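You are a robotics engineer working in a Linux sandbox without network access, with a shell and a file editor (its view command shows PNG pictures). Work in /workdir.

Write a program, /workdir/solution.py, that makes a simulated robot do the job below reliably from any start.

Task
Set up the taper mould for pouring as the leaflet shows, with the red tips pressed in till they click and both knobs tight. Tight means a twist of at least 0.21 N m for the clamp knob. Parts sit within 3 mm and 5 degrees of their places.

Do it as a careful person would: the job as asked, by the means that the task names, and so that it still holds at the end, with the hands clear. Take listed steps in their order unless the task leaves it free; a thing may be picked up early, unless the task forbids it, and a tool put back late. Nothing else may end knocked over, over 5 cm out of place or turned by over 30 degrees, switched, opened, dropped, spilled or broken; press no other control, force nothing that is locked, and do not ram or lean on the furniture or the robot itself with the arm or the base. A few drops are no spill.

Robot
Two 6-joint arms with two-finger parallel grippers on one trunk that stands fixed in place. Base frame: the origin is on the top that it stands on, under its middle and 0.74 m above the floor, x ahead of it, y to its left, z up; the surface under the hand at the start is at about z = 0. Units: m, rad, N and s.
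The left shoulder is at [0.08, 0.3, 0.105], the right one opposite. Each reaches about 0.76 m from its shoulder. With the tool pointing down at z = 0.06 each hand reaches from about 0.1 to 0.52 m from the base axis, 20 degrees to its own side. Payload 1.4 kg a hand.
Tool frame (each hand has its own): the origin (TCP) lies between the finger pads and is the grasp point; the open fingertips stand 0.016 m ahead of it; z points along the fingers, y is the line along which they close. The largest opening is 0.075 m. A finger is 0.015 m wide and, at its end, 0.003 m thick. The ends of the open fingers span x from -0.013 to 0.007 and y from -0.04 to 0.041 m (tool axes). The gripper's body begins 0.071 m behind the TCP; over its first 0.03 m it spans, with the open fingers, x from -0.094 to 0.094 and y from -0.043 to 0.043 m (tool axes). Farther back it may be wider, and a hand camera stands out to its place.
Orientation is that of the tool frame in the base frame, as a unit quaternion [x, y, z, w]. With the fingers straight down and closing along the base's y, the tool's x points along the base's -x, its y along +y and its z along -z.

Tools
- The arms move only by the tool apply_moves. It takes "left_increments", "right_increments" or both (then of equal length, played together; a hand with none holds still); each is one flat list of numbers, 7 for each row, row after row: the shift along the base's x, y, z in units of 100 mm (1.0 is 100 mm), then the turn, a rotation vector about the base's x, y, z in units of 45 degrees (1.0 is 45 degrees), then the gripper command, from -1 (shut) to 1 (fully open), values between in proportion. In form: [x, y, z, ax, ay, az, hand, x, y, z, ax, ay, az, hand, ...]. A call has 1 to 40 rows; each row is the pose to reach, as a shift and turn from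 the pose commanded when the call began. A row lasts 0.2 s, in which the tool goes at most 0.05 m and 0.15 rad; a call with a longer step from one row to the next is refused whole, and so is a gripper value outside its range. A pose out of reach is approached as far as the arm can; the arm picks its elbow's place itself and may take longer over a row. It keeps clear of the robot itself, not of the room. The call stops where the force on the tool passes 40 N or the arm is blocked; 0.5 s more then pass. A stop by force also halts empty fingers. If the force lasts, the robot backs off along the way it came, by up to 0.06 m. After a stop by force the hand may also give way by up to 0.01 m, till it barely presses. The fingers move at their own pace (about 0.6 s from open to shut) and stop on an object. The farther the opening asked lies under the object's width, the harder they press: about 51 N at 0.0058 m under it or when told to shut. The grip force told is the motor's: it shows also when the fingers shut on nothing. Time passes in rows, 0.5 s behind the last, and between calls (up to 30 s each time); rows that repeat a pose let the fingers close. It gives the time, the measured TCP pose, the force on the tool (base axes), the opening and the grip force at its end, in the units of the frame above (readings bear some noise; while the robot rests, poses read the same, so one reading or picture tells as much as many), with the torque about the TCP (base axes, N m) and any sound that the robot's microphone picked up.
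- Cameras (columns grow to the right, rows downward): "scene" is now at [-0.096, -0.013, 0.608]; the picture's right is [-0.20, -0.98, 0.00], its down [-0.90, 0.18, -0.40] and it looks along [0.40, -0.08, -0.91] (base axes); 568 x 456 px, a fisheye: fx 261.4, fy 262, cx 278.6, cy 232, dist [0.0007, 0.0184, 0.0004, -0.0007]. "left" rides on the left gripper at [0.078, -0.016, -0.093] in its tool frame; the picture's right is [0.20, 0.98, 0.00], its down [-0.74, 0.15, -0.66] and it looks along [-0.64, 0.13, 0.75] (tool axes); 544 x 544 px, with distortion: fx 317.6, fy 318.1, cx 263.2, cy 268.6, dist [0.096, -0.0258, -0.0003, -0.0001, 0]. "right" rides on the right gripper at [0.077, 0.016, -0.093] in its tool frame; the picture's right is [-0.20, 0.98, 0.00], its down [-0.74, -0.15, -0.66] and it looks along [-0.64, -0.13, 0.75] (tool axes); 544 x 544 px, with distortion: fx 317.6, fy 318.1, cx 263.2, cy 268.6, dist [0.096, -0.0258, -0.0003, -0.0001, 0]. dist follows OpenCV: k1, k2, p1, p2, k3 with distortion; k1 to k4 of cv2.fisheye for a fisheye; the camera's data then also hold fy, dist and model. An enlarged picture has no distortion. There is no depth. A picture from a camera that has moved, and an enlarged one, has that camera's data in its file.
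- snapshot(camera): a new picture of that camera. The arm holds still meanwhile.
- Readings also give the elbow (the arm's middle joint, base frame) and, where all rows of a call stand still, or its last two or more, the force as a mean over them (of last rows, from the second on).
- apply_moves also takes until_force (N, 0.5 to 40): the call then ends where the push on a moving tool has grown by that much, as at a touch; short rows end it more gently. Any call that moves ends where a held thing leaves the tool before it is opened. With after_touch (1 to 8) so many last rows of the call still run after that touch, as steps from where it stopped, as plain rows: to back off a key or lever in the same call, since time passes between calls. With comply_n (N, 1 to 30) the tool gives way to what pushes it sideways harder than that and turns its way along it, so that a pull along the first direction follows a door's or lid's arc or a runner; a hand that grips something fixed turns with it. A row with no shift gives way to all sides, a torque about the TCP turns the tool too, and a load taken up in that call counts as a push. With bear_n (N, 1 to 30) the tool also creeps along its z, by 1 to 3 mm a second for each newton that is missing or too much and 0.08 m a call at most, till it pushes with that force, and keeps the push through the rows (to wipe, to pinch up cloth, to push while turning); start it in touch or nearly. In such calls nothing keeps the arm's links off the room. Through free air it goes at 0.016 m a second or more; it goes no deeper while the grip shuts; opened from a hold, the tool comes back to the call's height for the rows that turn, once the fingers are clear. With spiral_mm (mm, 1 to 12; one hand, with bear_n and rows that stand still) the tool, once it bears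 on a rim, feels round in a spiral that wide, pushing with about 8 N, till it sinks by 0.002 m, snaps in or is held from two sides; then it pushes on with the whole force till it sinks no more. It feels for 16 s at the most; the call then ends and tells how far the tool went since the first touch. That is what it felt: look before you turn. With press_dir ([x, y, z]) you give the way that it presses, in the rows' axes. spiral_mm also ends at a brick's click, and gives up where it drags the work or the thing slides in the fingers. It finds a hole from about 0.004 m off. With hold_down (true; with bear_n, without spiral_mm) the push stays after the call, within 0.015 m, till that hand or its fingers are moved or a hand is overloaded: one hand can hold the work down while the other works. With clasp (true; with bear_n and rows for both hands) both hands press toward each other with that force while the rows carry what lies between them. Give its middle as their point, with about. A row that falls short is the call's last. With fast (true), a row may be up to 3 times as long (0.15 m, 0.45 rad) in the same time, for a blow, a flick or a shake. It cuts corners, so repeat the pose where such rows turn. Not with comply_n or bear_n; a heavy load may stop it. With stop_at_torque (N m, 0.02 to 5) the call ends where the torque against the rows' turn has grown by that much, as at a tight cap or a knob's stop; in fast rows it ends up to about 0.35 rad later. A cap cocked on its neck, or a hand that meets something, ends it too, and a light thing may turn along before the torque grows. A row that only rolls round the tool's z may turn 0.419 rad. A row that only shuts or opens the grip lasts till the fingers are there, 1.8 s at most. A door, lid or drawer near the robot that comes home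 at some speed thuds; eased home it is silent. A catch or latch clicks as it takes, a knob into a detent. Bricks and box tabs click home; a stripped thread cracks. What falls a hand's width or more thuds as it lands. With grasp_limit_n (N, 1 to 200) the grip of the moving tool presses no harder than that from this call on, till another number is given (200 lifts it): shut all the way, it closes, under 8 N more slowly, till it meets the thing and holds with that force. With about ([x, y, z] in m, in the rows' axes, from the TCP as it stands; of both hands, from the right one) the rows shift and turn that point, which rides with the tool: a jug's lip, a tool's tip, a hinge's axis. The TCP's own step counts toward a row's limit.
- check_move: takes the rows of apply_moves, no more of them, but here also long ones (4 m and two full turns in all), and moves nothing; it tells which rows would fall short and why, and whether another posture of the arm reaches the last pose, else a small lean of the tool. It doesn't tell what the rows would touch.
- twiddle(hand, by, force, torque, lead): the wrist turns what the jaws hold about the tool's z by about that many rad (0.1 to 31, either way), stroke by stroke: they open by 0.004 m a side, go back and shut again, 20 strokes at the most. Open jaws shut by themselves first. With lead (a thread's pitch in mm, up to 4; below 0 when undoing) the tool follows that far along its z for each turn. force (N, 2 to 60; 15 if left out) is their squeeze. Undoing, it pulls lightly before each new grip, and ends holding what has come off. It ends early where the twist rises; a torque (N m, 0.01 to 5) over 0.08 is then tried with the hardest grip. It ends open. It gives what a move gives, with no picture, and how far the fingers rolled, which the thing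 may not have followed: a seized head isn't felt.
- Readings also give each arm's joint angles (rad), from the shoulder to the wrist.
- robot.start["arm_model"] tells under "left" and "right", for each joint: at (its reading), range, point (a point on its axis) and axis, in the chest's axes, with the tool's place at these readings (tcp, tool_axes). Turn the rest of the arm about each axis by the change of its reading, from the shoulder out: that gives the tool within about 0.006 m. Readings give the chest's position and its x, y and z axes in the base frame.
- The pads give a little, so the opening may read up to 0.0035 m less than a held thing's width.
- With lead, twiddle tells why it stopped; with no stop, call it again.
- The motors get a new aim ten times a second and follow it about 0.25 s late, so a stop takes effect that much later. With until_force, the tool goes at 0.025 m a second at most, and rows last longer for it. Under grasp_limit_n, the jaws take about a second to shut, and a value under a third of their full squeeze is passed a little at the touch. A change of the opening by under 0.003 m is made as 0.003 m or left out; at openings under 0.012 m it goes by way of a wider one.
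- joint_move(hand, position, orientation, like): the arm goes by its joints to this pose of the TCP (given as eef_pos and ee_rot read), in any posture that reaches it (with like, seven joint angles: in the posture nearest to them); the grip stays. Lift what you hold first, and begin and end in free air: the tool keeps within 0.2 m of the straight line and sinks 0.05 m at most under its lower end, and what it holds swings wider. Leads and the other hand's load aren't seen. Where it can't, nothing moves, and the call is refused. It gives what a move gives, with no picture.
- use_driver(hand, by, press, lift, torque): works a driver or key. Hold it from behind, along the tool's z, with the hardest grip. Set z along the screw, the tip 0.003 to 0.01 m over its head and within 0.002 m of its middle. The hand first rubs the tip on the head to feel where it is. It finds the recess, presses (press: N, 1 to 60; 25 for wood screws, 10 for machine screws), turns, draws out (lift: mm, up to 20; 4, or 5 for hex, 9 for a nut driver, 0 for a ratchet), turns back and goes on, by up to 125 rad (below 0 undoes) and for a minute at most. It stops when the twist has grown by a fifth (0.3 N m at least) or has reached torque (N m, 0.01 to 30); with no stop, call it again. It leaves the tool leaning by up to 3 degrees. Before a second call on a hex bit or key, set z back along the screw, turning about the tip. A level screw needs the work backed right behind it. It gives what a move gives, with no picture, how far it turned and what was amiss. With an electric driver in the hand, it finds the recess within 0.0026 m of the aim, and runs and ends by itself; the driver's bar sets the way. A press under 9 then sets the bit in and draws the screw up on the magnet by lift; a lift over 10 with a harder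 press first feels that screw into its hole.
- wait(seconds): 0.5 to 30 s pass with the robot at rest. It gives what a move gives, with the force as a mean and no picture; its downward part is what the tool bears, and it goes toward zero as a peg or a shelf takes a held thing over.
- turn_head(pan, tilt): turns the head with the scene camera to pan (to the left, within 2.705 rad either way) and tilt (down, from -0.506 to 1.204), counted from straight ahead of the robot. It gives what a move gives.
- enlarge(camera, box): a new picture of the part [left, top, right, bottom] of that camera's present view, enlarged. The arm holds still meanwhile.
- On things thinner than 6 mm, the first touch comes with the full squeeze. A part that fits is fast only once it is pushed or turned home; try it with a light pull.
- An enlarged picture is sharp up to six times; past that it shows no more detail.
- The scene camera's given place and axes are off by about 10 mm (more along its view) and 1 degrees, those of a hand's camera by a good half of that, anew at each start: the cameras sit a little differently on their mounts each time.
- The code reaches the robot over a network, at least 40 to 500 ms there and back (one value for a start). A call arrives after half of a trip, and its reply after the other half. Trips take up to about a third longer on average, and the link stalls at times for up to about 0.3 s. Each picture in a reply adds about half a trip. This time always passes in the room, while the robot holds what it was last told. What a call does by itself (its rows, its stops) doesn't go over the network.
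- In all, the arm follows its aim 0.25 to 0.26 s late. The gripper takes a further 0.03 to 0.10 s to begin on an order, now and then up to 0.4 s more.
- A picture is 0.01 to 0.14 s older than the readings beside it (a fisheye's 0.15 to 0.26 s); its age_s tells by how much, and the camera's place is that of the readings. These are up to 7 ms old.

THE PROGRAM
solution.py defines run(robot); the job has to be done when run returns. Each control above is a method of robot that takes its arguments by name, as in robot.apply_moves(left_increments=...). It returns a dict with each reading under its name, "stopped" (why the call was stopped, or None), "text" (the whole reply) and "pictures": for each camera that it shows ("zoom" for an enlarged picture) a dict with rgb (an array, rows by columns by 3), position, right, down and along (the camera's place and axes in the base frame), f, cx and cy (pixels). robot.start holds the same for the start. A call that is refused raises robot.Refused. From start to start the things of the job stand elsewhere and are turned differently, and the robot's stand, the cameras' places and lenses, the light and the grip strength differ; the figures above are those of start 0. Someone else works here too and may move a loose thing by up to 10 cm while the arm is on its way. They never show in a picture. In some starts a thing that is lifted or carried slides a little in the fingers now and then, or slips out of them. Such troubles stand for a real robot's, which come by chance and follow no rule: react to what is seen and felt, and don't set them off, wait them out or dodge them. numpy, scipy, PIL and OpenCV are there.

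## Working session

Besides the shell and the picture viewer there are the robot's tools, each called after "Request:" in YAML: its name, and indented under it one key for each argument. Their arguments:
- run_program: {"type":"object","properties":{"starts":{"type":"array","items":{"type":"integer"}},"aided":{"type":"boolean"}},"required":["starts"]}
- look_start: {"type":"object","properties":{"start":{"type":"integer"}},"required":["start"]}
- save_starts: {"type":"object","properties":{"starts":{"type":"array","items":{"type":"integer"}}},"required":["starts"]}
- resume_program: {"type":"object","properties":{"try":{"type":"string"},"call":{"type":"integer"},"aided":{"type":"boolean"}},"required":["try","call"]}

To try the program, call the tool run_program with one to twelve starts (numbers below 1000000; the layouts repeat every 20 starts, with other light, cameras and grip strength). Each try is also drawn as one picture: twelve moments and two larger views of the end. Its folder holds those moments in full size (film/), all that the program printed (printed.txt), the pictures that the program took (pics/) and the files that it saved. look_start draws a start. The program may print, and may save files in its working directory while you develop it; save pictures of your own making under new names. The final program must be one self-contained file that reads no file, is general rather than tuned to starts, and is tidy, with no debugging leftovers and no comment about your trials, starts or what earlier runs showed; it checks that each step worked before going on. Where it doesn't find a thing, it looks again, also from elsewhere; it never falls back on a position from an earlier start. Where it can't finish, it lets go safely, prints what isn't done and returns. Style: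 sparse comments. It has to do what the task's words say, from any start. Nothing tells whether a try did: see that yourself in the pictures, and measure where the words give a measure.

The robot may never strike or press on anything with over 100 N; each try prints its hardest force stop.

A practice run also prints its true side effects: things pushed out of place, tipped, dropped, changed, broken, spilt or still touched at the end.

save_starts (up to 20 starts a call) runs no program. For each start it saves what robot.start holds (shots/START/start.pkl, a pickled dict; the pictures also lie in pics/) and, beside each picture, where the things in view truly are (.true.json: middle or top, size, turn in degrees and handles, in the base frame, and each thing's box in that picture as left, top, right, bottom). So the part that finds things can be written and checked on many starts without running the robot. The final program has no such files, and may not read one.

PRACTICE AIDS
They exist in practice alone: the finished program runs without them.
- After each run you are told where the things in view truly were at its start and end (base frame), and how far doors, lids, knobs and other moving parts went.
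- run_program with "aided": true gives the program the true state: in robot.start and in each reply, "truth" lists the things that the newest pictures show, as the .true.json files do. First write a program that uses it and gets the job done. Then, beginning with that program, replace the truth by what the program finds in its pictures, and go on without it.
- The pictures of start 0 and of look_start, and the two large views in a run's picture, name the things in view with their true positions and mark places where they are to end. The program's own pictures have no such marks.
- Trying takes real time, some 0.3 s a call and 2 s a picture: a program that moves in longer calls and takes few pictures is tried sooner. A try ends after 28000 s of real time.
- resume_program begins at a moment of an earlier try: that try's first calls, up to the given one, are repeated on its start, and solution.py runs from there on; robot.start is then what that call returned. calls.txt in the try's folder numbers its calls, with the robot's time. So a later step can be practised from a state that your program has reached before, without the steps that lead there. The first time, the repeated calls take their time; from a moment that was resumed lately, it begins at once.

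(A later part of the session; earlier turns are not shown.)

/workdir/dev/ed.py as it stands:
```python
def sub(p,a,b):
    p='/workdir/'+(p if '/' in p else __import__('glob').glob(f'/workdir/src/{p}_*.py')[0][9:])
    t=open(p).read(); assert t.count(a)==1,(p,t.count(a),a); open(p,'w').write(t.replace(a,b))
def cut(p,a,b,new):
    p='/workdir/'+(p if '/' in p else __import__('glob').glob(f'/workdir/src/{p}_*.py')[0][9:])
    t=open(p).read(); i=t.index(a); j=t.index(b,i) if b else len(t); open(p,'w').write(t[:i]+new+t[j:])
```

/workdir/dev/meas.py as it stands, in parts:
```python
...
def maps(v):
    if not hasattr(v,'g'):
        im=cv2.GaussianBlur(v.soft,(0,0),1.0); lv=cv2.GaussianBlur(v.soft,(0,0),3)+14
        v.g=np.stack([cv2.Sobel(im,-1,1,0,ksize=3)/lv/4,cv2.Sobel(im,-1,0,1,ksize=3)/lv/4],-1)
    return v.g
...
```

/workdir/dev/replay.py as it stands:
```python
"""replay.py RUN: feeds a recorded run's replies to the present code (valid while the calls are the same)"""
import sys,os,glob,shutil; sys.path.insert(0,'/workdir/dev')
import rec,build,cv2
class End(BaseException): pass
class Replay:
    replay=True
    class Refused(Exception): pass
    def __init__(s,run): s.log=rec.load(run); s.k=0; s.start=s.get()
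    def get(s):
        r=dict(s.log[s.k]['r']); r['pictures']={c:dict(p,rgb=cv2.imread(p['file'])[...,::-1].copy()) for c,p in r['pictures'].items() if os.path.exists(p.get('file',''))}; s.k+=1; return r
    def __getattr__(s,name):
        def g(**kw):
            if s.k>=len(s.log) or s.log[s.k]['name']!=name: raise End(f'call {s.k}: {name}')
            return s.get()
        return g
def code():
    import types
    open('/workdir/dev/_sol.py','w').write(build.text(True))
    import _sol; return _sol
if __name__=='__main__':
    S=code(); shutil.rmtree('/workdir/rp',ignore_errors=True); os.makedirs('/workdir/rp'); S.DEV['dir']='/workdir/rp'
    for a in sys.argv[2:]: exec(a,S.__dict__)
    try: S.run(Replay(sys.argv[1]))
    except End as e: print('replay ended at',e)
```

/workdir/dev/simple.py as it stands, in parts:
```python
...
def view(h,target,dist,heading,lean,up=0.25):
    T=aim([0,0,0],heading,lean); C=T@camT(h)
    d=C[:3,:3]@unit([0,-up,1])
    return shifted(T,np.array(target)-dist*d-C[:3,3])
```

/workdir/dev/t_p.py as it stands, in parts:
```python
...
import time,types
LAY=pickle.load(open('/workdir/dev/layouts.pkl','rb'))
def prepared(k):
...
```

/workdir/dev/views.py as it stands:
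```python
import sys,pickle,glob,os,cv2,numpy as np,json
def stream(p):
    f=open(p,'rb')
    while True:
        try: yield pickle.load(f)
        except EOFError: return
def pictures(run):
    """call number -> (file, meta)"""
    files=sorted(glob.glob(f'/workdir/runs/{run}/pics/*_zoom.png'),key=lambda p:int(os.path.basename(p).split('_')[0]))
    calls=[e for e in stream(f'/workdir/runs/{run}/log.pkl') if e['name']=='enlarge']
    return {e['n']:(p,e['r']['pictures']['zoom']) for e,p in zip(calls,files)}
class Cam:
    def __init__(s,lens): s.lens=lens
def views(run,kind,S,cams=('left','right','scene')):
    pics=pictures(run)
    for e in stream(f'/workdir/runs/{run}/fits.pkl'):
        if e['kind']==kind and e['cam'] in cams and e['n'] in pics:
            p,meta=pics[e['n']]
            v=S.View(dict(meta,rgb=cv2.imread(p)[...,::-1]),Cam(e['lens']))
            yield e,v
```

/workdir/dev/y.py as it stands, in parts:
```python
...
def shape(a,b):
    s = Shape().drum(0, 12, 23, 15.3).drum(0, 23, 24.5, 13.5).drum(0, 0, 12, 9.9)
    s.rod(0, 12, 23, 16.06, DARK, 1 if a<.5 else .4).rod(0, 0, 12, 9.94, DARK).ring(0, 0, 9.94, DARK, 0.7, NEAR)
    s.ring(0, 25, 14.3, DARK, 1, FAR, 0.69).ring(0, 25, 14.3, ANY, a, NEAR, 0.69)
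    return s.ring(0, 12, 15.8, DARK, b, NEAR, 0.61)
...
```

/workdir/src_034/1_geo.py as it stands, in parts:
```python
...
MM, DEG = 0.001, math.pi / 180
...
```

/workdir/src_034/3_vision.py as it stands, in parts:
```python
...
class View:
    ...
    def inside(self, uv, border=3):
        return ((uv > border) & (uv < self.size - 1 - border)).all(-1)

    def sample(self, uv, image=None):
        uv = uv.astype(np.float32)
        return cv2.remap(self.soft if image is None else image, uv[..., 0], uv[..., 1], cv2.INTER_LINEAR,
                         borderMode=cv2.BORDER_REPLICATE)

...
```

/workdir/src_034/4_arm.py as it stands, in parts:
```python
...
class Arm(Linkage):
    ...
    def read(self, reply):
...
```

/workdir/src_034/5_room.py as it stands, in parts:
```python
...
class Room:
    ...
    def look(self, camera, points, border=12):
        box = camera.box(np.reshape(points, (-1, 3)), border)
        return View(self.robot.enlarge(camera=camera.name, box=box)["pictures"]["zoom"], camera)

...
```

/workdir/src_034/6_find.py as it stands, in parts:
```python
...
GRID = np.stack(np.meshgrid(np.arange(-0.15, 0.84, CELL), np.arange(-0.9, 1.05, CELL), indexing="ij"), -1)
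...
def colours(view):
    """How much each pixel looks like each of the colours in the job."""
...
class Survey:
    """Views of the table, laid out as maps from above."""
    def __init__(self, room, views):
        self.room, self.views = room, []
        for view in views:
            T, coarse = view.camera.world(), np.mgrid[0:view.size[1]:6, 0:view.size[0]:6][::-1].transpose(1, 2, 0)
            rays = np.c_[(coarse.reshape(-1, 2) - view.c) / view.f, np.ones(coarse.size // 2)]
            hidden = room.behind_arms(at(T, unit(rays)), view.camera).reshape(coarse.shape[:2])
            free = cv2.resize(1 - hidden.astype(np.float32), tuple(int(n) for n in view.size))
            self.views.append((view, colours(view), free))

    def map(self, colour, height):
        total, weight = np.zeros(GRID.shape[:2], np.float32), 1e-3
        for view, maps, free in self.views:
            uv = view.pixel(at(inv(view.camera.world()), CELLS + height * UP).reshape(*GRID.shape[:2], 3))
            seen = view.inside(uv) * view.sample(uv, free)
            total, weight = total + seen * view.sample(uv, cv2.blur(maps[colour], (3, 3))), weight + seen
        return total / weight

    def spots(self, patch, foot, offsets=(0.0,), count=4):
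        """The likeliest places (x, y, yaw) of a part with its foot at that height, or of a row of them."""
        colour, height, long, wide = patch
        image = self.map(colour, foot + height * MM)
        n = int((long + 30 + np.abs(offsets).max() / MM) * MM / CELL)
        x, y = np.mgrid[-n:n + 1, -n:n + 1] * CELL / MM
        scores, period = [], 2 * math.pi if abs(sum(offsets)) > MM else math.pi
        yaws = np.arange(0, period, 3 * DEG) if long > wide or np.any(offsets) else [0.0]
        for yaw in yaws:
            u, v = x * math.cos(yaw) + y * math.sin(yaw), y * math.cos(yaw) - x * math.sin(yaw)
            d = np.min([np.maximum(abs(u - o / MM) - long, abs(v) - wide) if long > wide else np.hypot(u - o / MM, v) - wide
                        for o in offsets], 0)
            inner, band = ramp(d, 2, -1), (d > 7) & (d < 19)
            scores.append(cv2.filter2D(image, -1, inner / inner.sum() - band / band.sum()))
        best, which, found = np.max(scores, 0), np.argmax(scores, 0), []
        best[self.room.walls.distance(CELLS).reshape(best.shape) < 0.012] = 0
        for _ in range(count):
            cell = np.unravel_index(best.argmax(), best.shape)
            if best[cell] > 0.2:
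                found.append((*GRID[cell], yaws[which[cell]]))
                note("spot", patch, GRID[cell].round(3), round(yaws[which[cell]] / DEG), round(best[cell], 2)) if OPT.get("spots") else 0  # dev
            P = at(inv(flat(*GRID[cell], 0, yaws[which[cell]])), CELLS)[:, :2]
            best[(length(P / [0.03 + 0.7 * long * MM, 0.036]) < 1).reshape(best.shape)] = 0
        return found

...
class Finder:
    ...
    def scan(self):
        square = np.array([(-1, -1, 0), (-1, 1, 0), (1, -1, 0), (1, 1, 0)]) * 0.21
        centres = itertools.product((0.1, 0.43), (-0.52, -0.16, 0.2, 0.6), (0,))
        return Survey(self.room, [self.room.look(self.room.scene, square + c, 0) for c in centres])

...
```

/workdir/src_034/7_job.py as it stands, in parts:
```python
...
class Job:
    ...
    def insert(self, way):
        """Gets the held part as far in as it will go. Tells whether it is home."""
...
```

```bash
cd /workdir; for k in 73 76 70 72 69; do echo "=== $k"; grep -n "TROUBLE\|LOST\|RELAY\|UNSEEN\|SCREWED\|CLAMP\|barred\|STOPPED" runs/034_start$k/notes.txt | cut -c1-200; done
```

```text
=== 73
654:[478 932s] SCREWED False 123.89679076524095 turned 1862.9855090226245
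657:[482 941s] barred right [-0.51 -0.2   2.49  1.17  1.41  0.48] [0.7]
658:[483 941s] barred right [-0.42 -0.4   2.55  1.15  1.48  0.59] [0.77]
659:[484 941s] barred right [ 0.71 -0.28  2.55  1.17  1.77 -0.61] [0.8]
660:[485 941s] barred right [-0.28 -0.59  2.59  1.15  1.57  0.73] [0.91]
661:[486 941s] barred right [ 0.59 -0.47  2.58  1.17  1.68 -0.75] [0.9]
662:[486 941s] !!!! TROUBLE the knob is out of reach
667:[492 941s] !!!! TROUBLE the knob is out of reach
672:[498 941s] !!!! TROUBLE the knob is out of reach
677:[504 941s] !!!! TROUBLE the knob is out of reach
682:[510 941s] !!!! TROUBLE the knob is out of reach
687:[516 941s] !!!! TROUBLE the knob is out of reach
691:[522 941s] !!!! STOPPED too many troubles
=== 76
659:[490 925s] SCREWED False 123.89944989244611 turned 1861.7965245893433
717:[560 1190s] SCREWED False 122.70125992864388 turned 2207.463935219987
718:[562 1194s] ==== CLAMP left cost 3.5 lean 30 [-148.     0.   123.9]
734:[579 1260s] STOPPED left ['stopped in row 4 (left hand): the torque grew by the amount asked; the commanded pose is now the measured one']
741:[588 1274s] STOPPED left ['stopped in row 9 (left hand): the torque grew by the amount asked; the commanded pose is now the measured one']
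754:[603 1294s] STOPPED left ['stopped in row 4 (left hand): the torque grew by the amount asked; the commanded pose is now the measured one']
760:[609 1300s] SCREWED True 122.67459939047149 turned 352.75694456869286
761:[611 1305s] ==== CLAMP right cost 4.2 lean 30 [148.    0.  122.7]
772:[620 1325s] STOPPED right ['stopped in row 4 (right hand): the torque grew by the amount asked; the commanded pose is now the measured one']
788:[637 1345s] STOPPED right ['stopped in row 4 (right hand): the torque grew by the amount asked; the commanded pose is now the measured one']
795:[646 1357s] STOPPED right ['stopped in row 4 (right hand): the torque grew by the amount asked; the commanded pose is now the measured one']
801:[654 1368s] STOPPED right ['stopped in row 4 (right hand): the torque grew by the amount asked; the commanded pose is now the measured one']
874:[727 1456s] SCREWED True 122.0986441429596 turned 173.55334627706927
875:[729 1461s] ==== CLAMP left cost 4.5 lean 30 [-148.      0.    122.67]
887:[738 1481s] STOPPED left ['stopped in row 3 (left hand): the torque grew by the amount asked; the commanded pose is now the measured one']
891:[742 1486s] SCREWED True 122.66751405270757 turned 2.0405772760043734
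1233:[957 1824s] !!!! TROUBLE the pin is not right down
=== 70
281:[201 367s] barred left [ 0.68 -0.66  2.6   1.17  1.39 -1.29] [0.6]
282:[202 367s] barred left [ 0.4  -0.66  2.6   1.22  1.21 -1.57] [0.61]
283:[203 367s] barred right [1.43 0.82 1.05 0.75 1.68 0.23] [0.36]
284:[204 367s] barred right [1.44 0.69 1.34 0.47 1.72 0.23] [0.36]
285:[213 367s] barred left [-2.23 -0.44  2.51  0.9   1.5  -0.56] [0.71]
763:[588 1107s] SCREWED False 123.90230497210744 turned 1883.2328598800518
824:[662 1360s] SCREWED False 122.70243805099385 turned 2206.3477010619417
825:[664 1365s] ==== CLAMP left cost 3.2 lean 30 [148.    0.  123.9]
839:[678 1423s] STOPPED left ['stopped in row 5 (left hand): the torque grew by the amount asked; the commanded pose is now the measured one']
846:[687 1438s] STOPPED left ['stopped in row 10 (left hand): the torque grew by the amount asked; the commanded pose is now the measured one']
857:[700 1456s] STOPPED left ['stopped in row 4 (left hand): the torque grew by the amount asked; the commanded pose is now the measured one']
864:[707 1464s] SCREWED True 122.66830883957829 turned 355.3908861683967
865:[715 1469s] ==== CLAMP left cost 5.4 lean 30 [-148.     0.   122.7]
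875:[723 1486s] STOPPED left ['stopped in row 4 (left hand): the torque grew by the amount asked; the commanded pose is now the measured one']
885:[734 1499s] STOPPED left ['stopped in row 4 (left hand): the torque grew by the amount asked; the commanded pose is now the measured one']
892:[743 1511s] STOPPED left ['stopped in row 4 (left hand): the torque grew by the amount asked; the commanded pose is now the measured one']
958:[811 1597s] STOPPED left ['stopped in row 3 (left hand): the torque grew by the amount asked; the commanded pose is now the measured one']
963:[816 1603s] SCREWED True 122.09407750230768 turned 175.20783802161242
964:[818 1608s] ==== CLAMP left cost 4.2 lean 30 [148.     0.   122.67]
972:[824 1621s] STOPPED left ['stopped in row 3 (left hand): the torque grew by the amount asked; the commanded pose is now the measured one']
975:[827 1624s] SCREWED True 122.66553571697553 turned 0.7986593095945514
1275:[1038 1953s] !!!! TROUBLE the pin block is not where it was
=== 72
136:[106 225s] barred left [-1.41 -0.55  2.54  1.02  1.69  0.68] [0.19]
137:[107 225s] barred left [-1.53 -0.38  2.46  1.05  1.58  0.57] [0.13]
138:[108 225s] barred left [-1.58 -0.41  2.48  1.07  1.58  0.78] [0.09]
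139:[109 225s] barred left [-1.43 -0.55  2.53  1.05  1.72  0.92] [0.16]
140:[110 225s] barred left [-1.44 -0.55  2.53  1.09  1.74  1.18] [0.17]
141:[111 225s] barred left [-1.63 -0.45  2.5   1.08  1.58  0.99] [0.14]
142:[112 225s] barred left [-1.44 -0.55  2.53  1.13  1.75  1.43] [0.16]
143:[113 225s] barred left [-1.27 -0.55  2.53  1.06  1.43 -1.  ] [0.22]
144:[114 225s] barred left [-1.25 -0.55  2.53  1.15  1.41 -1.52] [0.19]
145:[115 225s] barred left [-1.26 -0.55  2.53  1.1   1.41 -1.26] [0.21]
146:[116 225s] barred left [-1.66 -0.5   2.53  1.11  1.58  1.22] [0.16]
147:[117 225s] barred left [-1.06 -0.46  2.51  1.09  1.58 -1.06] [0.18]
148:[118 225s] barred left [-1.24 -0.7   2.6   1.    1.84  0.82] [0.23]
149:[119 225s] barred left [-1.03 -0.51  2.54  1.12  1.58 -1.29] [0.2]
150:[120 225s] barred left [-1.22 -0.65  2.58  1.06  1.9   1.11] [0.23]
151:[121 225s] barred left [-1.68 -0.56  2.55  1.14  1.58  1.46] [0.2]
152:[122 225s] barred left [-1.21 -0.59  2.55  1.12  1.92  1.4 ] [0.2]
153:[123 225s] barred left [-1.26 -0.55  2.53  1.19  1.41 -1.78] [0.26]
154:[124 225s] barred left [-1.1  -0.42  2.49  1.07  1.58 -0.84] [0.31]
155:[125 225s] barred left [-1.02 -0.57  2.56  1.15  1.58 -1.54] [0.26]
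156:[126 225s] barred left [-1.44 -0.55  2.53  1.18  1.75  1.7 ] [0.22]
157:[127 225s] barred left [-1.39 -0.55  2.54  0.99  1.65  0.44] [0.53]
158:[128 225s] barred left [-1.49 -0.57  2.54  1.13  1.23 -1.49] [0.23]
159:[129 225s] barred left [-1.48 -0.63  2.57  1.07  1.25 -1.2 ] [0.26]
160:[130 225s] barred left [-1.49 -0.51  2.52  1.2   1.24 -1.76] [0.2]
161:[131 225s] barred left [-1.21 -0.53  2.53  1.18  1.93  1.68] [0.16]
227:[183 329s] !!!! TROUBLE the tip is not where it was
430:[320 537s] STOPPED right ['stopped in row 12 (right hand): the held thing left the tool; the commanded pose is now the measured one']
431:[320 537s] !!!! TROUBLE the brace has slipped out
432:[320 537s] LOST brace [0.28 0.01 0.14] [([0.285, 0.005, 0.111], 11)]
492:[409 689s] !!!! TROUBLE no brace is found
536:[486 833s] !!!! TROUBLE no brace is found
582:[564 978s] !!!! TROUBLE no brace is found
592:[573 987s] !!!! STOPPED a brace could not be fitted
=== 69
575:[413 725s] !!!! TROUBLE the trough lies otherwise than it seemed
673:[503 974s] SCREWED False 123.89980853039123 turned 1862.2534011943876
731:[577 1234s] SCREWED False 122.69824280089448 turned 2208.4774319232165
732:[579 1238s] ==== CLAMP left cost 3.3 lean 30 [-148.     0.   123.9]
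746:[594 1300s] STOPPED left ['stopped in row 4 (left hand): the torque grew by the amount asked; the commanded pose is now the measured one']
752:[602 1313s] STOPPED left ['stopped in row 5 (left hand): the torque grew by the amount asked; the commanded pose is now the measured one']
761:[613 1329s] STOPPED left ['stopped in row 4 (left hand): the torque grew by the amount asked; the commanded pose is now the measured one']
767:[621 1341s] STOPPED left ['stopped in row 4 (left hand): the torque grew by the amount asked; the commanded pose is now the measured one']
777:[632 1356s] STOPPED left ['stopped in row 4 (left hand): the torque grew by the amount asked; the commanded pose is now the measured one']
781:[636 1361s] SCREWED True 122.66802487823516 turned 354.7536918209468
782:[638 1366s] ==== CLAMP right cost 4.5 lean 38 [148.    0.  122.7]
793:[647 1386s] STOPPED right ['stopped in row 4 (right hand): the torque grew by the amount asked; the commanded pose is now the measured one']
803:[658 1401s] STOPPED right ['stopped in row 4 (right hand): the torque grew by the amount asked; the commanded pose is now the measured one']
811:[668 1416s] STOPPED right ['stopped in row 4 (right hand): the torque grew by the amount asked; the commanded pose is now the measured one']
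885:[744 1522s] STOPPED right ['stopped in row 4 (right hand): the torque grew by the amount asked; the commanded pose is now the measured one']
890:[749 1528s] SCREWED True 122.0784875093936 turned 178.48952395225302
891:[751 1533s] ==== CLAMP left cost 4.3 lean 30 [-148.      0.    122.67]
902:[760 1554s] STOPPED left ['stopped in row 3 (left hand): the torque grew by the amount asked; the commanded pose is now the measured one']
907:[765 1560s] SCREWED True 122.66110743816746 turned 1.9922227394975065
```

```bash
cd /workdir; for k in 60 64 68 74 75 77; do echo "== $k: $(ls runs/034_start$k | wc -l) files; $(ls -la --time-style=full-iso runs/034_start$k | sed -n 2p | awk '{print $7}')"; ls runs/034_start$k | head -5 | tr '\n' ' '; tail -n 2 runs/034_start$k/notes.txt 2>/dev/null | cut -c1-160; done; for k in 73 76 79 70 72 69; do echo "$k $(stat -c '%w %y' runs/034_start$k/notes.txt)"; done; for k in 60 64 68 74 75 77; do echo "$k $(stat -c '%w %y' runs/034_start$k/notes.txt)"; done
```

```text
== 60: 39 files; 22:59:13.526852929
fits.pkl log.pkl notes.txt pics printed.txt [53 77s]   calibrating on base 3.9187237678233897 0.5069659643088749
[53 77s] travel right tries 0 cost 35 rows 35 hit 0.0
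== 64: 37 files; 22:59:11.202853028
fits.pkl log.pkl notes.txt pics printed.txt [49 73s]   calibrating on base 9.0 0.8
[49 73s] travel right tries 0 cost 16 rows 16 hit 0.0
== 68: 41 files; 23:05:53.402835846
fits.pkl log.pkl notes.txt pics printed.txt [61 93s]   calibrating on base 1.5086369143242702 0.45543727075306445
[61 93s] travel right tries 0 cost 17 rows 15 hit 0.0
== 74: 42 files; 22:59:10.078853076
fits.pkl log.pkl notes.txt pics printed.txt [66 92s]   calibrating on base 9.0 0.8
[66 92s] travel right tries 0 cost 15 rows 15 hit 0.0
== 75: 24 files; 22:55:41.400557196
fits.pkl log.pkl notes.txt pics printed.txt [54 39s] travel right tries 0 cost 5 rows 5 hit 0.0
[55 48s] travel left tries 0 cost 24 rows 24 hit 0.0
== 77: 42 files; 22:58:57.390853618
fits.pkl log.pkl notes.txt pics printed.txt [53 60s] travel right tries 0 cost 11 rows 11 hit 0.0
[62 64s] travel right tries 0 cost 6 rows 6 hit 0.0
73 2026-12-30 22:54:39.558864633 +0000 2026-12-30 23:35:35.454759715 +0000
76 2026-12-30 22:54:51.134864139 +0000 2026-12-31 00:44:04.134584188 +0000
79 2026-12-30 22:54:30.130865036 +0000 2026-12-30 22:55:58.906861243 +0000
70 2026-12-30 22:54:29.046865082 +0000 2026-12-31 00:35:49.738605309 +0000
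72 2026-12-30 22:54:39.914864618 +0000 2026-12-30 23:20:49.162797578 +0000
69 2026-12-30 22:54:51.010864144 +0000 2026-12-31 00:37:24.002601282 +0000
60 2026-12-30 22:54:41.622864545 +0000 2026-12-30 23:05:53.042835861 +0000
64 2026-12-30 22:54:52.118864097 +0000 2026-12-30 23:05:53.970835822 +0000
68 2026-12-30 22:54:30.942865001 +0000 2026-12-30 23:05:53.838835827 +0000
74 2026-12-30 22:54:31.556405961 +0000 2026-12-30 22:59:14.146852902 +0000
75 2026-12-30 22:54:46.630864331 +0000 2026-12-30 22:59:07.338853193 +0000
77 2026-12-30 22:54:41.606864546 +0000 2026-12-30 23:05:53.666835835 +0000
```

```bash
cd /workdir/dev; cat > /tmp/e3.py <<'EOF'
import sys; sys.path.insert(0,'/workdir/dev')
from ed import *
sub('6','''            free = cv2.resize(1 - hidden.astype(np.float32), tuple(int(n) for n in view.size))
            self.views.append((view, colours(view), free))
''','''            maps = {name: cv2.blur(np.uint8(255 * image), (3, 3)) for name, image in colours(view).items()}
            self.views.append((view, maps, cv2.resize(np.uint8(~hidden), tuple(int(n) for n in view.size))))
''')
sub('6','''        total, weight = np.zeros(GRID.shape[:2], np.float32), 1e-3
''','''        total, weight = np.zeros((2, *GRID.shape[:2]), np.float32)
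''')
sub('6','''            seen = view.inside(uv) * view.sample(uv, free)
            total, weight = total + seen * view.sample(uv, cv2.blur(maps[colour], (3, 3))), weight + seen
        return total / weight
''','''            seen = view.inside(uv) * view.sample(uv, free)
            total, weight = total + seen * view.sample(uv, maps[colour]), weight + seen
        return total / np.maximum(255 * weight, 1)
''')
sub('6','''        scores, period = [], 2 * math.pi if abs(sum(offsets)) > MM else math.pi
        yaws = np.arange(0, period, 3 * DEG) if long > wide or np.any(offsets) else [0.0]
        for yaw in yaws:
''','''        best, yaws, found = np.zeros_like(image), np.zeros(image.shape), []
        period = 2 * math.pi if abs(sum(offsets)) > MM else math.pi
        for yaw in np.arange(0, period, 3 * DEG) if long > wide or np.any(offsets) else [0.0]:
''')
sub('6','''            scores.append(cv2.filter2D(image, -1, inner / inner.sum() - band / band.sum()))
        best, which, found = np.max(scores, 0), np.argmax(scores, 0), []
''','''            score = cv2.filter2D(image, -1, inner / inner.sum() - band / band.sum())
            best, yaws[score > best] = np.maximum(best, score), yaw
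''')
t=open('/workdir/src/6_find.py').read().replace('yaws[which[cell]]','yaws[cell]'); open('/workdir/src/6_find.py','w').write(t)
EOF
python3 /tmp/e3.py; sed -n 30,75p ../src/6_find.py; python3 - <<'EOF'
import cv2,glob
for f in sorted(glob.glob('/workdir/runs/034_start69/pics/*zoom*.png'))[:3]+sorted(glob.glob('/workdir/runs/034_start69/pics/*zoom*.png'))[-3:]: print(f,cv2.imread(f).shape)
EOF
```

```text
           BRIDGE: ("gold", 10, 114, 8), PIN: ("white", 146, 7, 7)}
FALLEN = {TUBE: ("grey", 12, 50, 12), PIN: ("white", 7, 8, 8)}


class Survey:
    """Views of the table, laid out as maps from above."""

    def __init__(self, room, views):
        self.room, self.views = room, []
        for view in views:
            T, coarse = view.camera.world(), np.mgrid[0:view.size[1]:6, 0:view.size[0]:6][::-1].transpose(1, 2, 0)
            rays = np.c_[(coarse.reshape(-1, 2) - view.c) / view.f, np.ones(coarse.size // 2)]
            hidden = room.behind_arms(at(T, unit(rays)), view.camera).reshape(coarse.shape[:2])
            maps = {name: cv2.blur(np.uint8(255 * image), (3, 3)) for name, image in colours(view).items()}
            self.views.append((view, maps, cv2.resize(np.uint8(~hidden), tuple(int(n) for n in view.size))))

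    def map(self, colour, height):
        total, weight = np.zeros((2, *GRID.shape[:2]), np.float32)
        for view, maps, free in self.views:
            uv = view.pixel(at(inv(view.camera.world()), CELLS + height * UP).reshape(*GRID.shape[:2], 3))
            seen = view.inside(uv) * view.sample(uv, free)
            total, weight = total + seen * view.sample(uv, maps[colour]), weight + seen
        return total / np.maximum(255 * weight, 1)

    def spots(self, patch, foot, offsets=(0.0,), count=4):
        """The likeliest places (x, y, yaw) of a part with its foot at that height, or of a row of them."""
        colour, height, long, wide = patch
        image = self.map(colour, foot + height * MM)
        n = int((long + 30 + np.abs(offsets).max() / MM) * MM / CELL)
        x, y = np.mgrid[-n:n + 1, -n:n + 1] * CELL / MM
        best, yaws, found = np.zeros_like(image), np.zeros(image.shape), []
        period = 2 * math.pi if abs(sum(offsets)) > MM else math.pi
        for yaw in np.arange(0, period, 3 * DEG) if long > wide or np.any(offsets) else [0.0]:
            u, v = x * math.cos(yaw) + y * math.sin(yaw), y * math.cos(yaw) - x * math.sin(yaw)
            d = np.min([np.maximum(abs(u - o / MM) - long, abs(v) - wide) if long > wide else np.hypot(u - o / MM, v) - wide
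                        for o in offsets], 0)
            inner, band = ramp(d, 2, -1), (d > 7) & (d < 19)
            score = cv2.filter2D(image, -1, inner / inner.sum() - band / band.sum())
            best, yaws[score > best] = np.maximum(best, score), yaw
        best[self.room.walls.distance(CELLS).reshape(best.shape) < 0.012] = 0
        for _ in range(count):
            cell = np.unravel_index(best.argmax(), best.shape)
            if best[cell] > 0.2:
                found.append((*GRID[cell], yaws[cell]))
                note("spot", patch, GRID[cell].round(3), round(yaws[cell] / DEG), round(best[cell], 2)) if OPT.get("spots") else 0  # dev
            P = at(inv(flat(*GRID[cell], 0, yaws[cell])), CELLS)[:, :2]
/workdir/runs/034_start69/pics/006_zoom.png (568, 568, 3)
/workdir/runs/034_start69/pics/007_zoom.png (568, 568, 3)
/workdir/runs/034_start69/pics/008_zoom.png (568, 568, 3)
/workdir/runs/034_start69/pics/988_zoom.png (544, 544, 3)
/workdir/runs/034_start69/pics/989_zoom.png (544, 544, 3)
/workdir/runs/034_start69/pics/990_zoom.png (568, 568, 3)
```

```bash
cd /workdir/dev; cat > /tmp/e4.py <<'EOF'
import sys; sys.path.insert(0,'/workdir/dev')
from ed import *
sub('6','''            self.views.append((view, maps, cv2.resize(np.uint8(~hidden), tuple(int(n) for n in view.size))))
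''','''            self.views.append((view, maps, cv2.resize(np.uint8(~hidden), tuple(int(n) for n in view.size))))
            del view.rgb, view.soft, view.slopes
''')
sub('6','''Survey(self.room, [self.room.look(self.room.scene, square + c, 0) for c in centres])''','''Survey(self.room, (self.room.look(self.room.scene, square + c, 0) for c in centres))''')
sub('6','''            best, yaws[score > best] = np.maximum(best, score), yaw
''','''            yaws[score > best] = yaw
            best = np.maximum(best, score)
''')
EOF
python3 /tmp/e4.py; python3 t_m.py 034_start69 140; python3 t_s.py 034_start69 034_start70 034_start72 034_start73 034_start76 034_start79
```

```text
before 43
imported 87
log 117
177 155 ('walls', np.float64(735.0000000000008), np.float64(552.0000000000013), np.float64(-671.99
207 170 ('  see#1 scene base n=413 shown=1.00 share=0.96 chi=0', array([-0.3,  1.8, -1.2]), array(
ended cap 207 171
034_start69 26 26 8s bas 0.96 pin 0.98 tub 0.92 tro 0.97 bra 0.83 bri 0.88 tip 0.94 tip 1.00 tip 0.98 tip 0.99 tip 1.00 kno 0.83 kno 0.77 MISSING []
034_start70 26 26 8s bas 0.98 pin 0.95 tub 0.86 tro 0.94 bra 0.90 bri 0.94 tip 0.91 tip 0.97 tip 1.00 tip 0.97 tip 1.00 kno 0.80 kno 0.75 MISSING []
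034_start72 28 28 8s bas 0.96 pin 0.89 tub 0.93 tro 0.91 bra 0.82 bri 0.88 tip 0.99 tip 1.00 tip 0.94 tip 1.00 kno 0.80 kno 0.80 MISSING ['tip']
034_start73 26 26 7s bas 0.95 pin 0.99 tub 0.89 tro 0.91 bra 0.84 bri 0.93 tip 1.00 tip 0.92 tip 0.95 tip 0.97 tip 1.00 kno 0.73 kno 0.77 MISSING []
034_start76 27 27 7s bas 0.98 pin 0.99 tub 0.93 tro 0.98 bra 0.93 bri 0.89 tip 1.00 tip 1.00 tip 1.00 tip 1.00 tip 0.89 kno 0.78 kno 0.85 MISSING []
034_start79 28 30 7s bas 0.97 pin 0.92 tub 0.82 tro 0.92 bra 0.84 bri 0.92 tip 0.99 tip 1.00 tip 1.00 tip 1.00 kno 0.76 kno 0.73 MISSING ['tip']
```

```bash
cd /workdir; sed -n 560,662p runs/034_start73/notes.txt | grep -v "see#\|stroke" | cut -c1-200; grep -n "clamp knob\|    knob" runs/034_start73/notes.txt | head
```

```text
[396 688s] INSPECT tube True [-0.1   0.09  0.5 ] True true [0.273, 0.086, 0.072] [0.022, 0.122] 0
[397 688s] INSPECT tube True [-0.07  0.21  0.26] True true [0.272, 0.126, 0.072] [0.022, 0.122] 0
[397 688s] ==== PLAN trough left cost 2.3 lean 30 0.0
[397 688s] travel left tries 0 cost 17 rows 17 hit 0.0
[399 696s]   alias trough 0.91 156.5, 0.91 158.1
[399 696s]     trough [490.4 251.9  14. ] yaw 94.8 tilt 0.0 sd [0.7 0.4 0.1] true [480. 254.  14.] -85.0 0
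[401 700s] at grip [ 1.98 -1.01  1.64]
[403 703s] at grip [-1.41  0.07  0.19]
[404 705s] shut 51.8 45.2
[406 707s] in hand [-0.8  -0.06  0.59] [ 0.03 -0.16 -0.15] gap 51.8 true [0.478, 0.253, 0.022] [0.008, 0.037] 1
[406 707s] travel left tries 0 cost 11 rows 10 hit 0.0
[411 713s] hover [ 1.8  1.  18.1] [ 0.1 -0.2  0.2] F [2.4, -1.7, -1.5] Mz 0.01 gap 51.8  true [0.274, 0.048, 0.149] [0.134, 0.163] 0
[412 716s]   land [0.4 0.7 7.9] [ 0.  -0.2 -0. ] F [0.1, 0.3, -3.9] Mz -0.02 gap 51.8  true [0.275, 0.047, 0.138] [0.124, 0.153] 0
[413 718s]   lower 0 [ 0.7 -0.2  0. ] [ 0.  -0.1 -0.1] F [1.5, -1.6, -1.9] Mz 0.04 gap 51.8  true [0.275, 0.047, 0.131] [0.117, 0.145] 0
[414 720s]   lower 0 [ 0.4  0.  -0.1] [-0.3  0.2 -0.1] F [1.7, -1.4, 0.9] Mz -0.02 gap 51.8  true [0.275, 0.047, 0.13] [0.116, 0.145] 0
[418 721s] down [ 0.6 -0.3 -0.1] [-0.4  0.2 -0. ] F [0.6, -1.1, -3.3] Mz -0.06 gap 51.8  true [0.275, 0.047, 0.13] [0.116, 0.145] 0
[420 725s] released [ 0.7 -0.2 -0.4] [-0.3  0.  -0.2] F [-0.1, 1.0, -2.9] Mz 0.01 gap 59.8  true [0.275, 0.047, 0.13] [0.116, 0.144] 0
[420 725s] SEATED trough 
[420 725s] travel left tries 0 cost 16 rows 16 hit 0.0
[423 730s] INSPECT trough True [ 0.48 -0.02  0.06] True true [0.275, 0.047, 0.13] [0.116, 0.144] 0
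[423 730s] ==== PLAN knob left cost 2.0 lean 30 -0.148
[423 730s] travel left tries 0 cost 18 rows 16 hit 0.0
[425 737s]     knob [180.5  19.5  12.3] yaw -6.7 tilt 0.0 sd [0.5 0.4 0.1]
[427 740s] at grip [ 0.98 -0.51  0.46]
[428 743s] shut 32.0 26.7
[430 744s] in hand [ 1.51 -0.    1.32] [0.15 0.26 0.27] gap 32.0
[430 744s] travel left tries 0 cost 14 rows 10 hit 0.0
[435 751s] hover [-0.4 -0.  10.8] [ 0.1  0.3 -0.2] F [0.9, 0.4, 0.8] Mz 0.04 gap 32.0 
[436 755s]   land [ 0.  -0.2 -0. ] [-0.3 -0.2 -0.1] F [1.4, -1.5, 4.1] Mz -0.04 gap 32.0 
[437 756s]   lower 0 [ 0.3 -0.1 -0. ] [-0.3 -0.2 -0. ] F [-2.3, 2.3, 6.0] Mz -0.04 gap 32.0 
[441 757s] down [ 0.2 -0.2  0.1] [-0.   0.1 -0.1] F [-0.2, 0.2, -0.8] Mz 0.02 gap 32.0 
[442 762s] engage [-0.2 -0.2 -0.6] [  0.2   0.3 -67.3] F [-1.4, -1.3, 1.2] Mz 0.02 gap 32.0 
[443 764s] pull [-0.3 -0.2 -0.3] [  0.1   0.5 -68.5] F [-3.3, -1.2, -5.3] Mz 0.01 gap 32.0 
[449 782s]   knob at [-148.02   -0.05  129.91] reckoned 129.89637470675373
[461 841s]   knob at [-148.01   -0.04  127.56] reckoned 127.53989234318114
[473 901s]   knob at [-148.04   -0.06  125.09] reckoned 125.18051665583279
[478 932s] SCREWED False 123.89679076524095 turned 1862.9855090226245
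[480 937s] ==== PLAN knob left cost inf lean 20 0.148
[480 937s] travel left tries 0 cost 12 rows 12 hit 0.0
[482 941s] barred right [-0.51 -0.2   2.49  1.17  1.41  0.48] [0.7]
[483 941s] barred right [-0.42 -0.4   2.55  1.15  1.48  0.59] [0.77]
[484 941s] barred right [ 0.71 -0.28  2.55  1.17  1.77 -0.61] [0.8]
[485 941s] barred right [-0.28 -0.59  2.59  1.15  1.57  0.73] [0.91]
[486 941s] barred right [ 0.59 -0.47  2.58  1.17  1.68 -0.75] [0.9]
[486 941s] !!!! TROUBLE the knob is out of reach
51:[30 10s]     knob [ 156.8 -278.5   12.2] yaw -11.7 tilt 0.0 sd [5.4 3.6 0.1]
52:[30 10s]     knob [178.5  38.8  12.3] yaw -5.4 tilt 0.0 sd [3.8 3.6 0.1]
607:[425 737s]     knob [180.5  19.5  12.3] yaw -6.7 tilt 0.0 sd [0.5 0.4 0.1]
709:[523 941s]     knob [ 152.3 -297.4   12.2] yaw -13.1 tilt 0.1 sd [0.8 0.4 0.1]
710:[523 941s]     knob [279.8 193.5 138.8] yaw -111.1 tilt 0.1 sd [0.5 0.4 0.1]
```

```bash
cd /workdir; sed -n 405,470p runs/034_start72/notes.txt | cut -c1-220; ls runs/034_start72/film
```

```text
[302 500s]   see#204 right brace n=180 shown=0.69 share=0.73 chi=5 [ 0.   0.  -0.1] [ 0.1 -0.2  0.1]
[303 500s]   see#205 right brace n=180 shown=0.69 share=0.75 chi=2 [ 0.   0.  -0.1] [ 0.  -0.1  0. ]
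[304 500s]   see#206 scene base n=397 shown=0.91 share=0.66 chi=3 [ 0.  -0.1  0.1] [0. 0. 0.]
[304 500s]   see#207 scene brace n=214 shown=0.73 share=0.64 chi=3 [ 0.7 -0.9  0.1] [-0.2 -0.1 -0. ]
[304 500s]   see#208 scene brace n=213 shown=0.73 share=0.63 chi=3 [ 0.5 -1.2 -0. ] [-0.7 -0.4  0.2]
[304 500s]   see#209 scene brace n=213 shown=0.73 share=0.65 chi=3 [ 0.8 -1.  -0. ] [-0.7 -0.  -0.1]
[304 500s] hover [-0.2 -0.6 74.2] [ 0.1 -0.2 -0.1] F [1.8, 2.7, 1.0] Mz -0.02 gap 42.8  true [0.285, 0.007, 0.15] [0.145, 0.154] 0
[305 505s]   land [-1.1 -0.6 61.9] [ 0.  -0.   0.1] F [1.6, 0.6, 0.7] Mz 0.01 gap 42.8  true [0.286, 0.006, 0.137] [0.131, 0.144] 1
[306 506s]   lower 0 [-1.2  0.1 54.7] [0.1 0.2 0.1] F [2.9, 1.3, 0.7] Mz 0.04 gap 42.8  true [0.285, 0.007, 0.128] [0.113, 0.144] 4
[307 508s]   lower 1 [-1.5  0.5 47.6] [-0.  -0.1  0.2] F [2.2, 1.4, 2.2] Mz 0.05 gap 42.8  true [0.285, 0.006, 0.12] [0.096, 0.144] 7
[308 511s]   lower 3 [-1.7  0.7 46.5] [-0.5 -0.4  0.1] F [1.3, -0.2, 8.4] Mz 0.04 gap 42.8  true [0.285, 0.006, 0.119] [0.094, 0.145] 7
[309 512s]   lower 10 [-2.2  0.3 45.8] [-0.5 -0.1  0. ] F [-1.0, -2.6, 9.3] Mz 0.11 gap 42.8  true [0.285, 0.006, 0.119] [0.094, 0.145] 7
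[311 522s] felt [-3.9  0.4 40.8] [ 0.3  1.  -0. ] F [1.5, 1.4, 1.9] Mz -0.01 gap 42.8  true [0.285, 0.005, 0.111] [0.076, 0.147] 11
[312 523s]   lower 0 [-3.3  0.6 40.2] [-0.4 -0.2  0. ] F [0.6, 0.1, 4.0] Mz 0.07 gap 42.8  true [0.285, 0.005, 0.111] [0.076, 0.146] 11
[313 525s]   lower 5 [-4.1  0.5 39.8] [-0.5  0.  -0.1] F [-1.4, -3.6, 4.5] Mz 0.09 gap 42.8  true [0.285, 0.005, 0.111] [0.076, 0.146] 11
[314 527s]   lower 8 [-4.2  0.7 39.3] [-0.4  0.3 -0. ] F [-1.0, -4.5, 7.1] Mz 0.11 gap 42.8  true [0.285, 0.005, 0.111] [0.075, 0.146] 11
[315 529s]   lower 10 [-4.3  0.8 38.9] [-0.3  0.4 -0. ] F [-0.4, -3.0, 10.0] Mz 0.08 gap 42.8  true [0.285, 0.005, 0.111] [0.075, 0.146] 11
[317 530s]   see#210 right brace n=170 shown=0.65 share=0.28 chi=7 [ 0.1 -0.2 -0.3] [ 0.  -0.3  0.8]
[317 530s]   see#211 right brace n=169 shown=0.65 share=0.76 chi=9 [ 2.7 -0.1 -5.4] [  0.3 -11.4   0.2]
[318 530s]   see#212 right brace n=169 shown=0.65 share=0.75 chi=0 [ 0.1  0.  -0.1] [ 0.1 -0.  -0. ]
[319 530s]   see#213 scene base n=357 shown=0.82 share=0.67 chi=5 [ 0.  -0.1  0.1] [0. 0. 0.]
[319 530s]   see#214 scene brace n=193 shown=0.66 share=0.61 chi=8 [-0.8 -1.5  1.5] [-0.2  0.1 -0. ]
[319 530s]   see#215 scene brace n=194 shown=0.66 share=0.61 chi=1 [-0.7 -1.2  2.1] [-0.2  0.3 -0.1]
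[319 530s]   see#216 scene brace n=194 shown=0.66 share=0.62 chi=1 [-0.8 -1.   2.4] [-0.2  0.1  0. ]
[319 530s] down [-1.6 -0.1 36.3] [ -0.1 -11.4   0.2] F [1.1, 1.7, 0.3] Mz 0.0 gap 42.8  true [0.285, 0.005, 0.111] [0.075, 0.146] 11
[320 537s] STOPPED right ['stopped in row 12 (right hand): the held thing left the tool; the commanded pose is now the measured one']
[320 537s] !!!! TROUBLE the brace has slipped out
[320 537s] LOST brace [0.28 0.01 0.14] [([0.285, 0.005, 0.111], 11)]
[322 541s] travel right tries 0 cost 16 rows 16 hit 0.0
[324 545s]   see#217 scene base n=435 shown=1.00 share=0.62 chi=2 [ 0.  -0.1  0.1] [0. 0. 0.]
[324 545s]   see#218 scene base n=435 shown=1.00 share=0.64 chi=0 [ 0.  -0.3  0. ] [-0.  -0.   0.1]
[325 545s]   see#219 scene tube rack n=364 shown=1.00 share=0.92 chi=1 [0. 0. 0.] [-0.  0. -0.]
[326 545s]   see#220 scene pin block n=305 shown=1.00 share=0.90 chi=4 [ 0.   0.1 -0.1] [ 0.   0.1 -0. ]
[328 545s]   see#221 scene trough n=246 shown=0.78 share=0.88 chi=3 [-0.  0. -0.] [-0.1  0.   0. ]
[329 545s]   see#222 scene knob n=102 shown=1.00 share=0.80 chi=1 [-0.1  0.1 -0. ] [ 0. -0. -0.]
[330 545s]   see#223 scene knob n=91 shown=1.00 share=0.79 chi=3 [-0.  0.  0.] [-0. -0. -0.]
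[331 545s]   see#224 scene bridge n=138 shown=1.00 share=0.88 chi=1 [-0.   0.1 -0.1] [ 0.  0. -0.]
[340 545s]   see#225 scene brace n=277 shown=0.95 share=0.27 chi=2 [-2.4  2.  -3.1] [ 0.  -0.1 -0.1]
[340 545s]   see#226 scene brace n=277 shown=0.95 share=0.34 chi=21 [ 2.8 15.3 -9.2] [-0.1 -0.4 -8.1]
[341 545s]   see#227 scene brace n=267 shown=0.91 share=0.33 chi=0 [ 0.7  0.7 -0. ] [ 0.  -0.   0.2]
[342 545s]   see#228 scene brace n=239 shown=0.82 share=0.29 chi=8 [30.  -9.8 -0. ] [ 0.  -0.  -2.9]
[342 545s]   see#229 scene brace n=234 shown=0.80 share=0.27 chi=9 [ 31.3 -25.6  -0. ] [ 0.   0.  -0.7]
[343 545s]   see#230 scene brace n=278 shown=0.91 share=0.24 chi=2 [12.5  2.5 -0. ] [0.  0.1 1.9]
[343 545s]   see#231 scene brace n=228 shown=0.75 share=0.26 chi=2 [ 12.8 -13.5  -0. ] [-0. -0.  1.]
[344 545s]   see#232 scene brace n=209 shown=0.69 share=0.22 chi=10 [  1.8 -31.7  -0. ] [-0.  -0.  -4.5]
[344 545s]   see#233 scene brace n=151 shown=0.50 share=0.17 chi=9 [-12.1 -35.   -0. ] [-0.  -0.  -3.4]
[344 545s] travel left tries 0 cost 6 rows 6 hit 0.0
[345 564s] travel right tries 0 cost 5 rows 5 hit 0.0
[355 566s]   see#234 scene brace n=272 shown=0.93 share=0.19 chi=1 [ 0. -0. -0.] [-0.  0.  0.]
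[355 566s]   see#235 scene brace n=281 shown=0.96 share=0.30 chi=2 [-1.7  4.5 -0.1] [-0.  -0.   0.5]
[356 566s]   see#236 scene brace n=154 shown=0.53 share=0.46 chi=14 [ 8.7 50.2 -0. ] [-0.  -0.  -0.3]
[357 566s]   see#237 scene brace n=232 shown=0.79 share=0.19 chi=2 [  9.4 -12.   -0. ] [-0.  -0.   1.1]
[357 566s]   see#238 scene brace n=172 shown=0.59 share=0.21 chi=0 [ 1.1 -1.2  0. ] [ 0.  -0.   0.8]
[358 566s]   see#239 scene brace n=261 shown=0.86 share=0.29 chi=5 [21.2 13.8  0. ] [-0.   0.  -2.7]
[358 566s]   see#240 scene brace n=225 shown=0.74 share=0.26 chi=2 [ 12.7 -13.5  -0. ] [ 0. -0.  1.]
[358 566s] travel left tries 0 cost 11 rows 11 hit 0.0
[359 578s] travel right tries 0 cost 11 rows 11 hit 0.0
[369 581s]   see#241 scene brace n=271 shown=0.92 share=0.17 chi=1 [-0. -0. -0.] [-0.  0.  0.]
[369 581s]   see#242 scene brace n=281 shown=0.96 share=0.31 chi=3 [-1.7  4.6 -0.1] [-0.  -0.   0.5]
[370 581s]   see#243 scene brace n=262 shown=0.89 share=0.29 chi=0 [0.6 0.  0. ] [-0.  -0.  -0.3]
[371 581s]   see#244 scene brace n=270 shown=0.89 share=0.23 chi=3 [20.4  9.1 -0. ] [-0.   0.   1.1]
[371 581s]   see#245 scene brace n=204 shown=0.67 share=0.27 chi=3 [20.6  2.6  0. ] [ 0.   0.  -2.4]
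[371 581s] travel right tries 0 cost 6 rows 6 hit 0.0
[372 592s] travel left tries 0 cost 22 rows 22 hit 0.0
[375 598s] travel left tries 0 cost 22 rows 22 hit 0.0
[376 606s] travel right tries 0 cost 27 rows 27 hit 0.0
00_0s.png
01_21s.png
02_60s.png
03_137s.png
04_183s.png
05_237s.png
06_329s.png
07_405s.png
08_511s.png
09_631s.png
10_877s.png
11_992s.png
```

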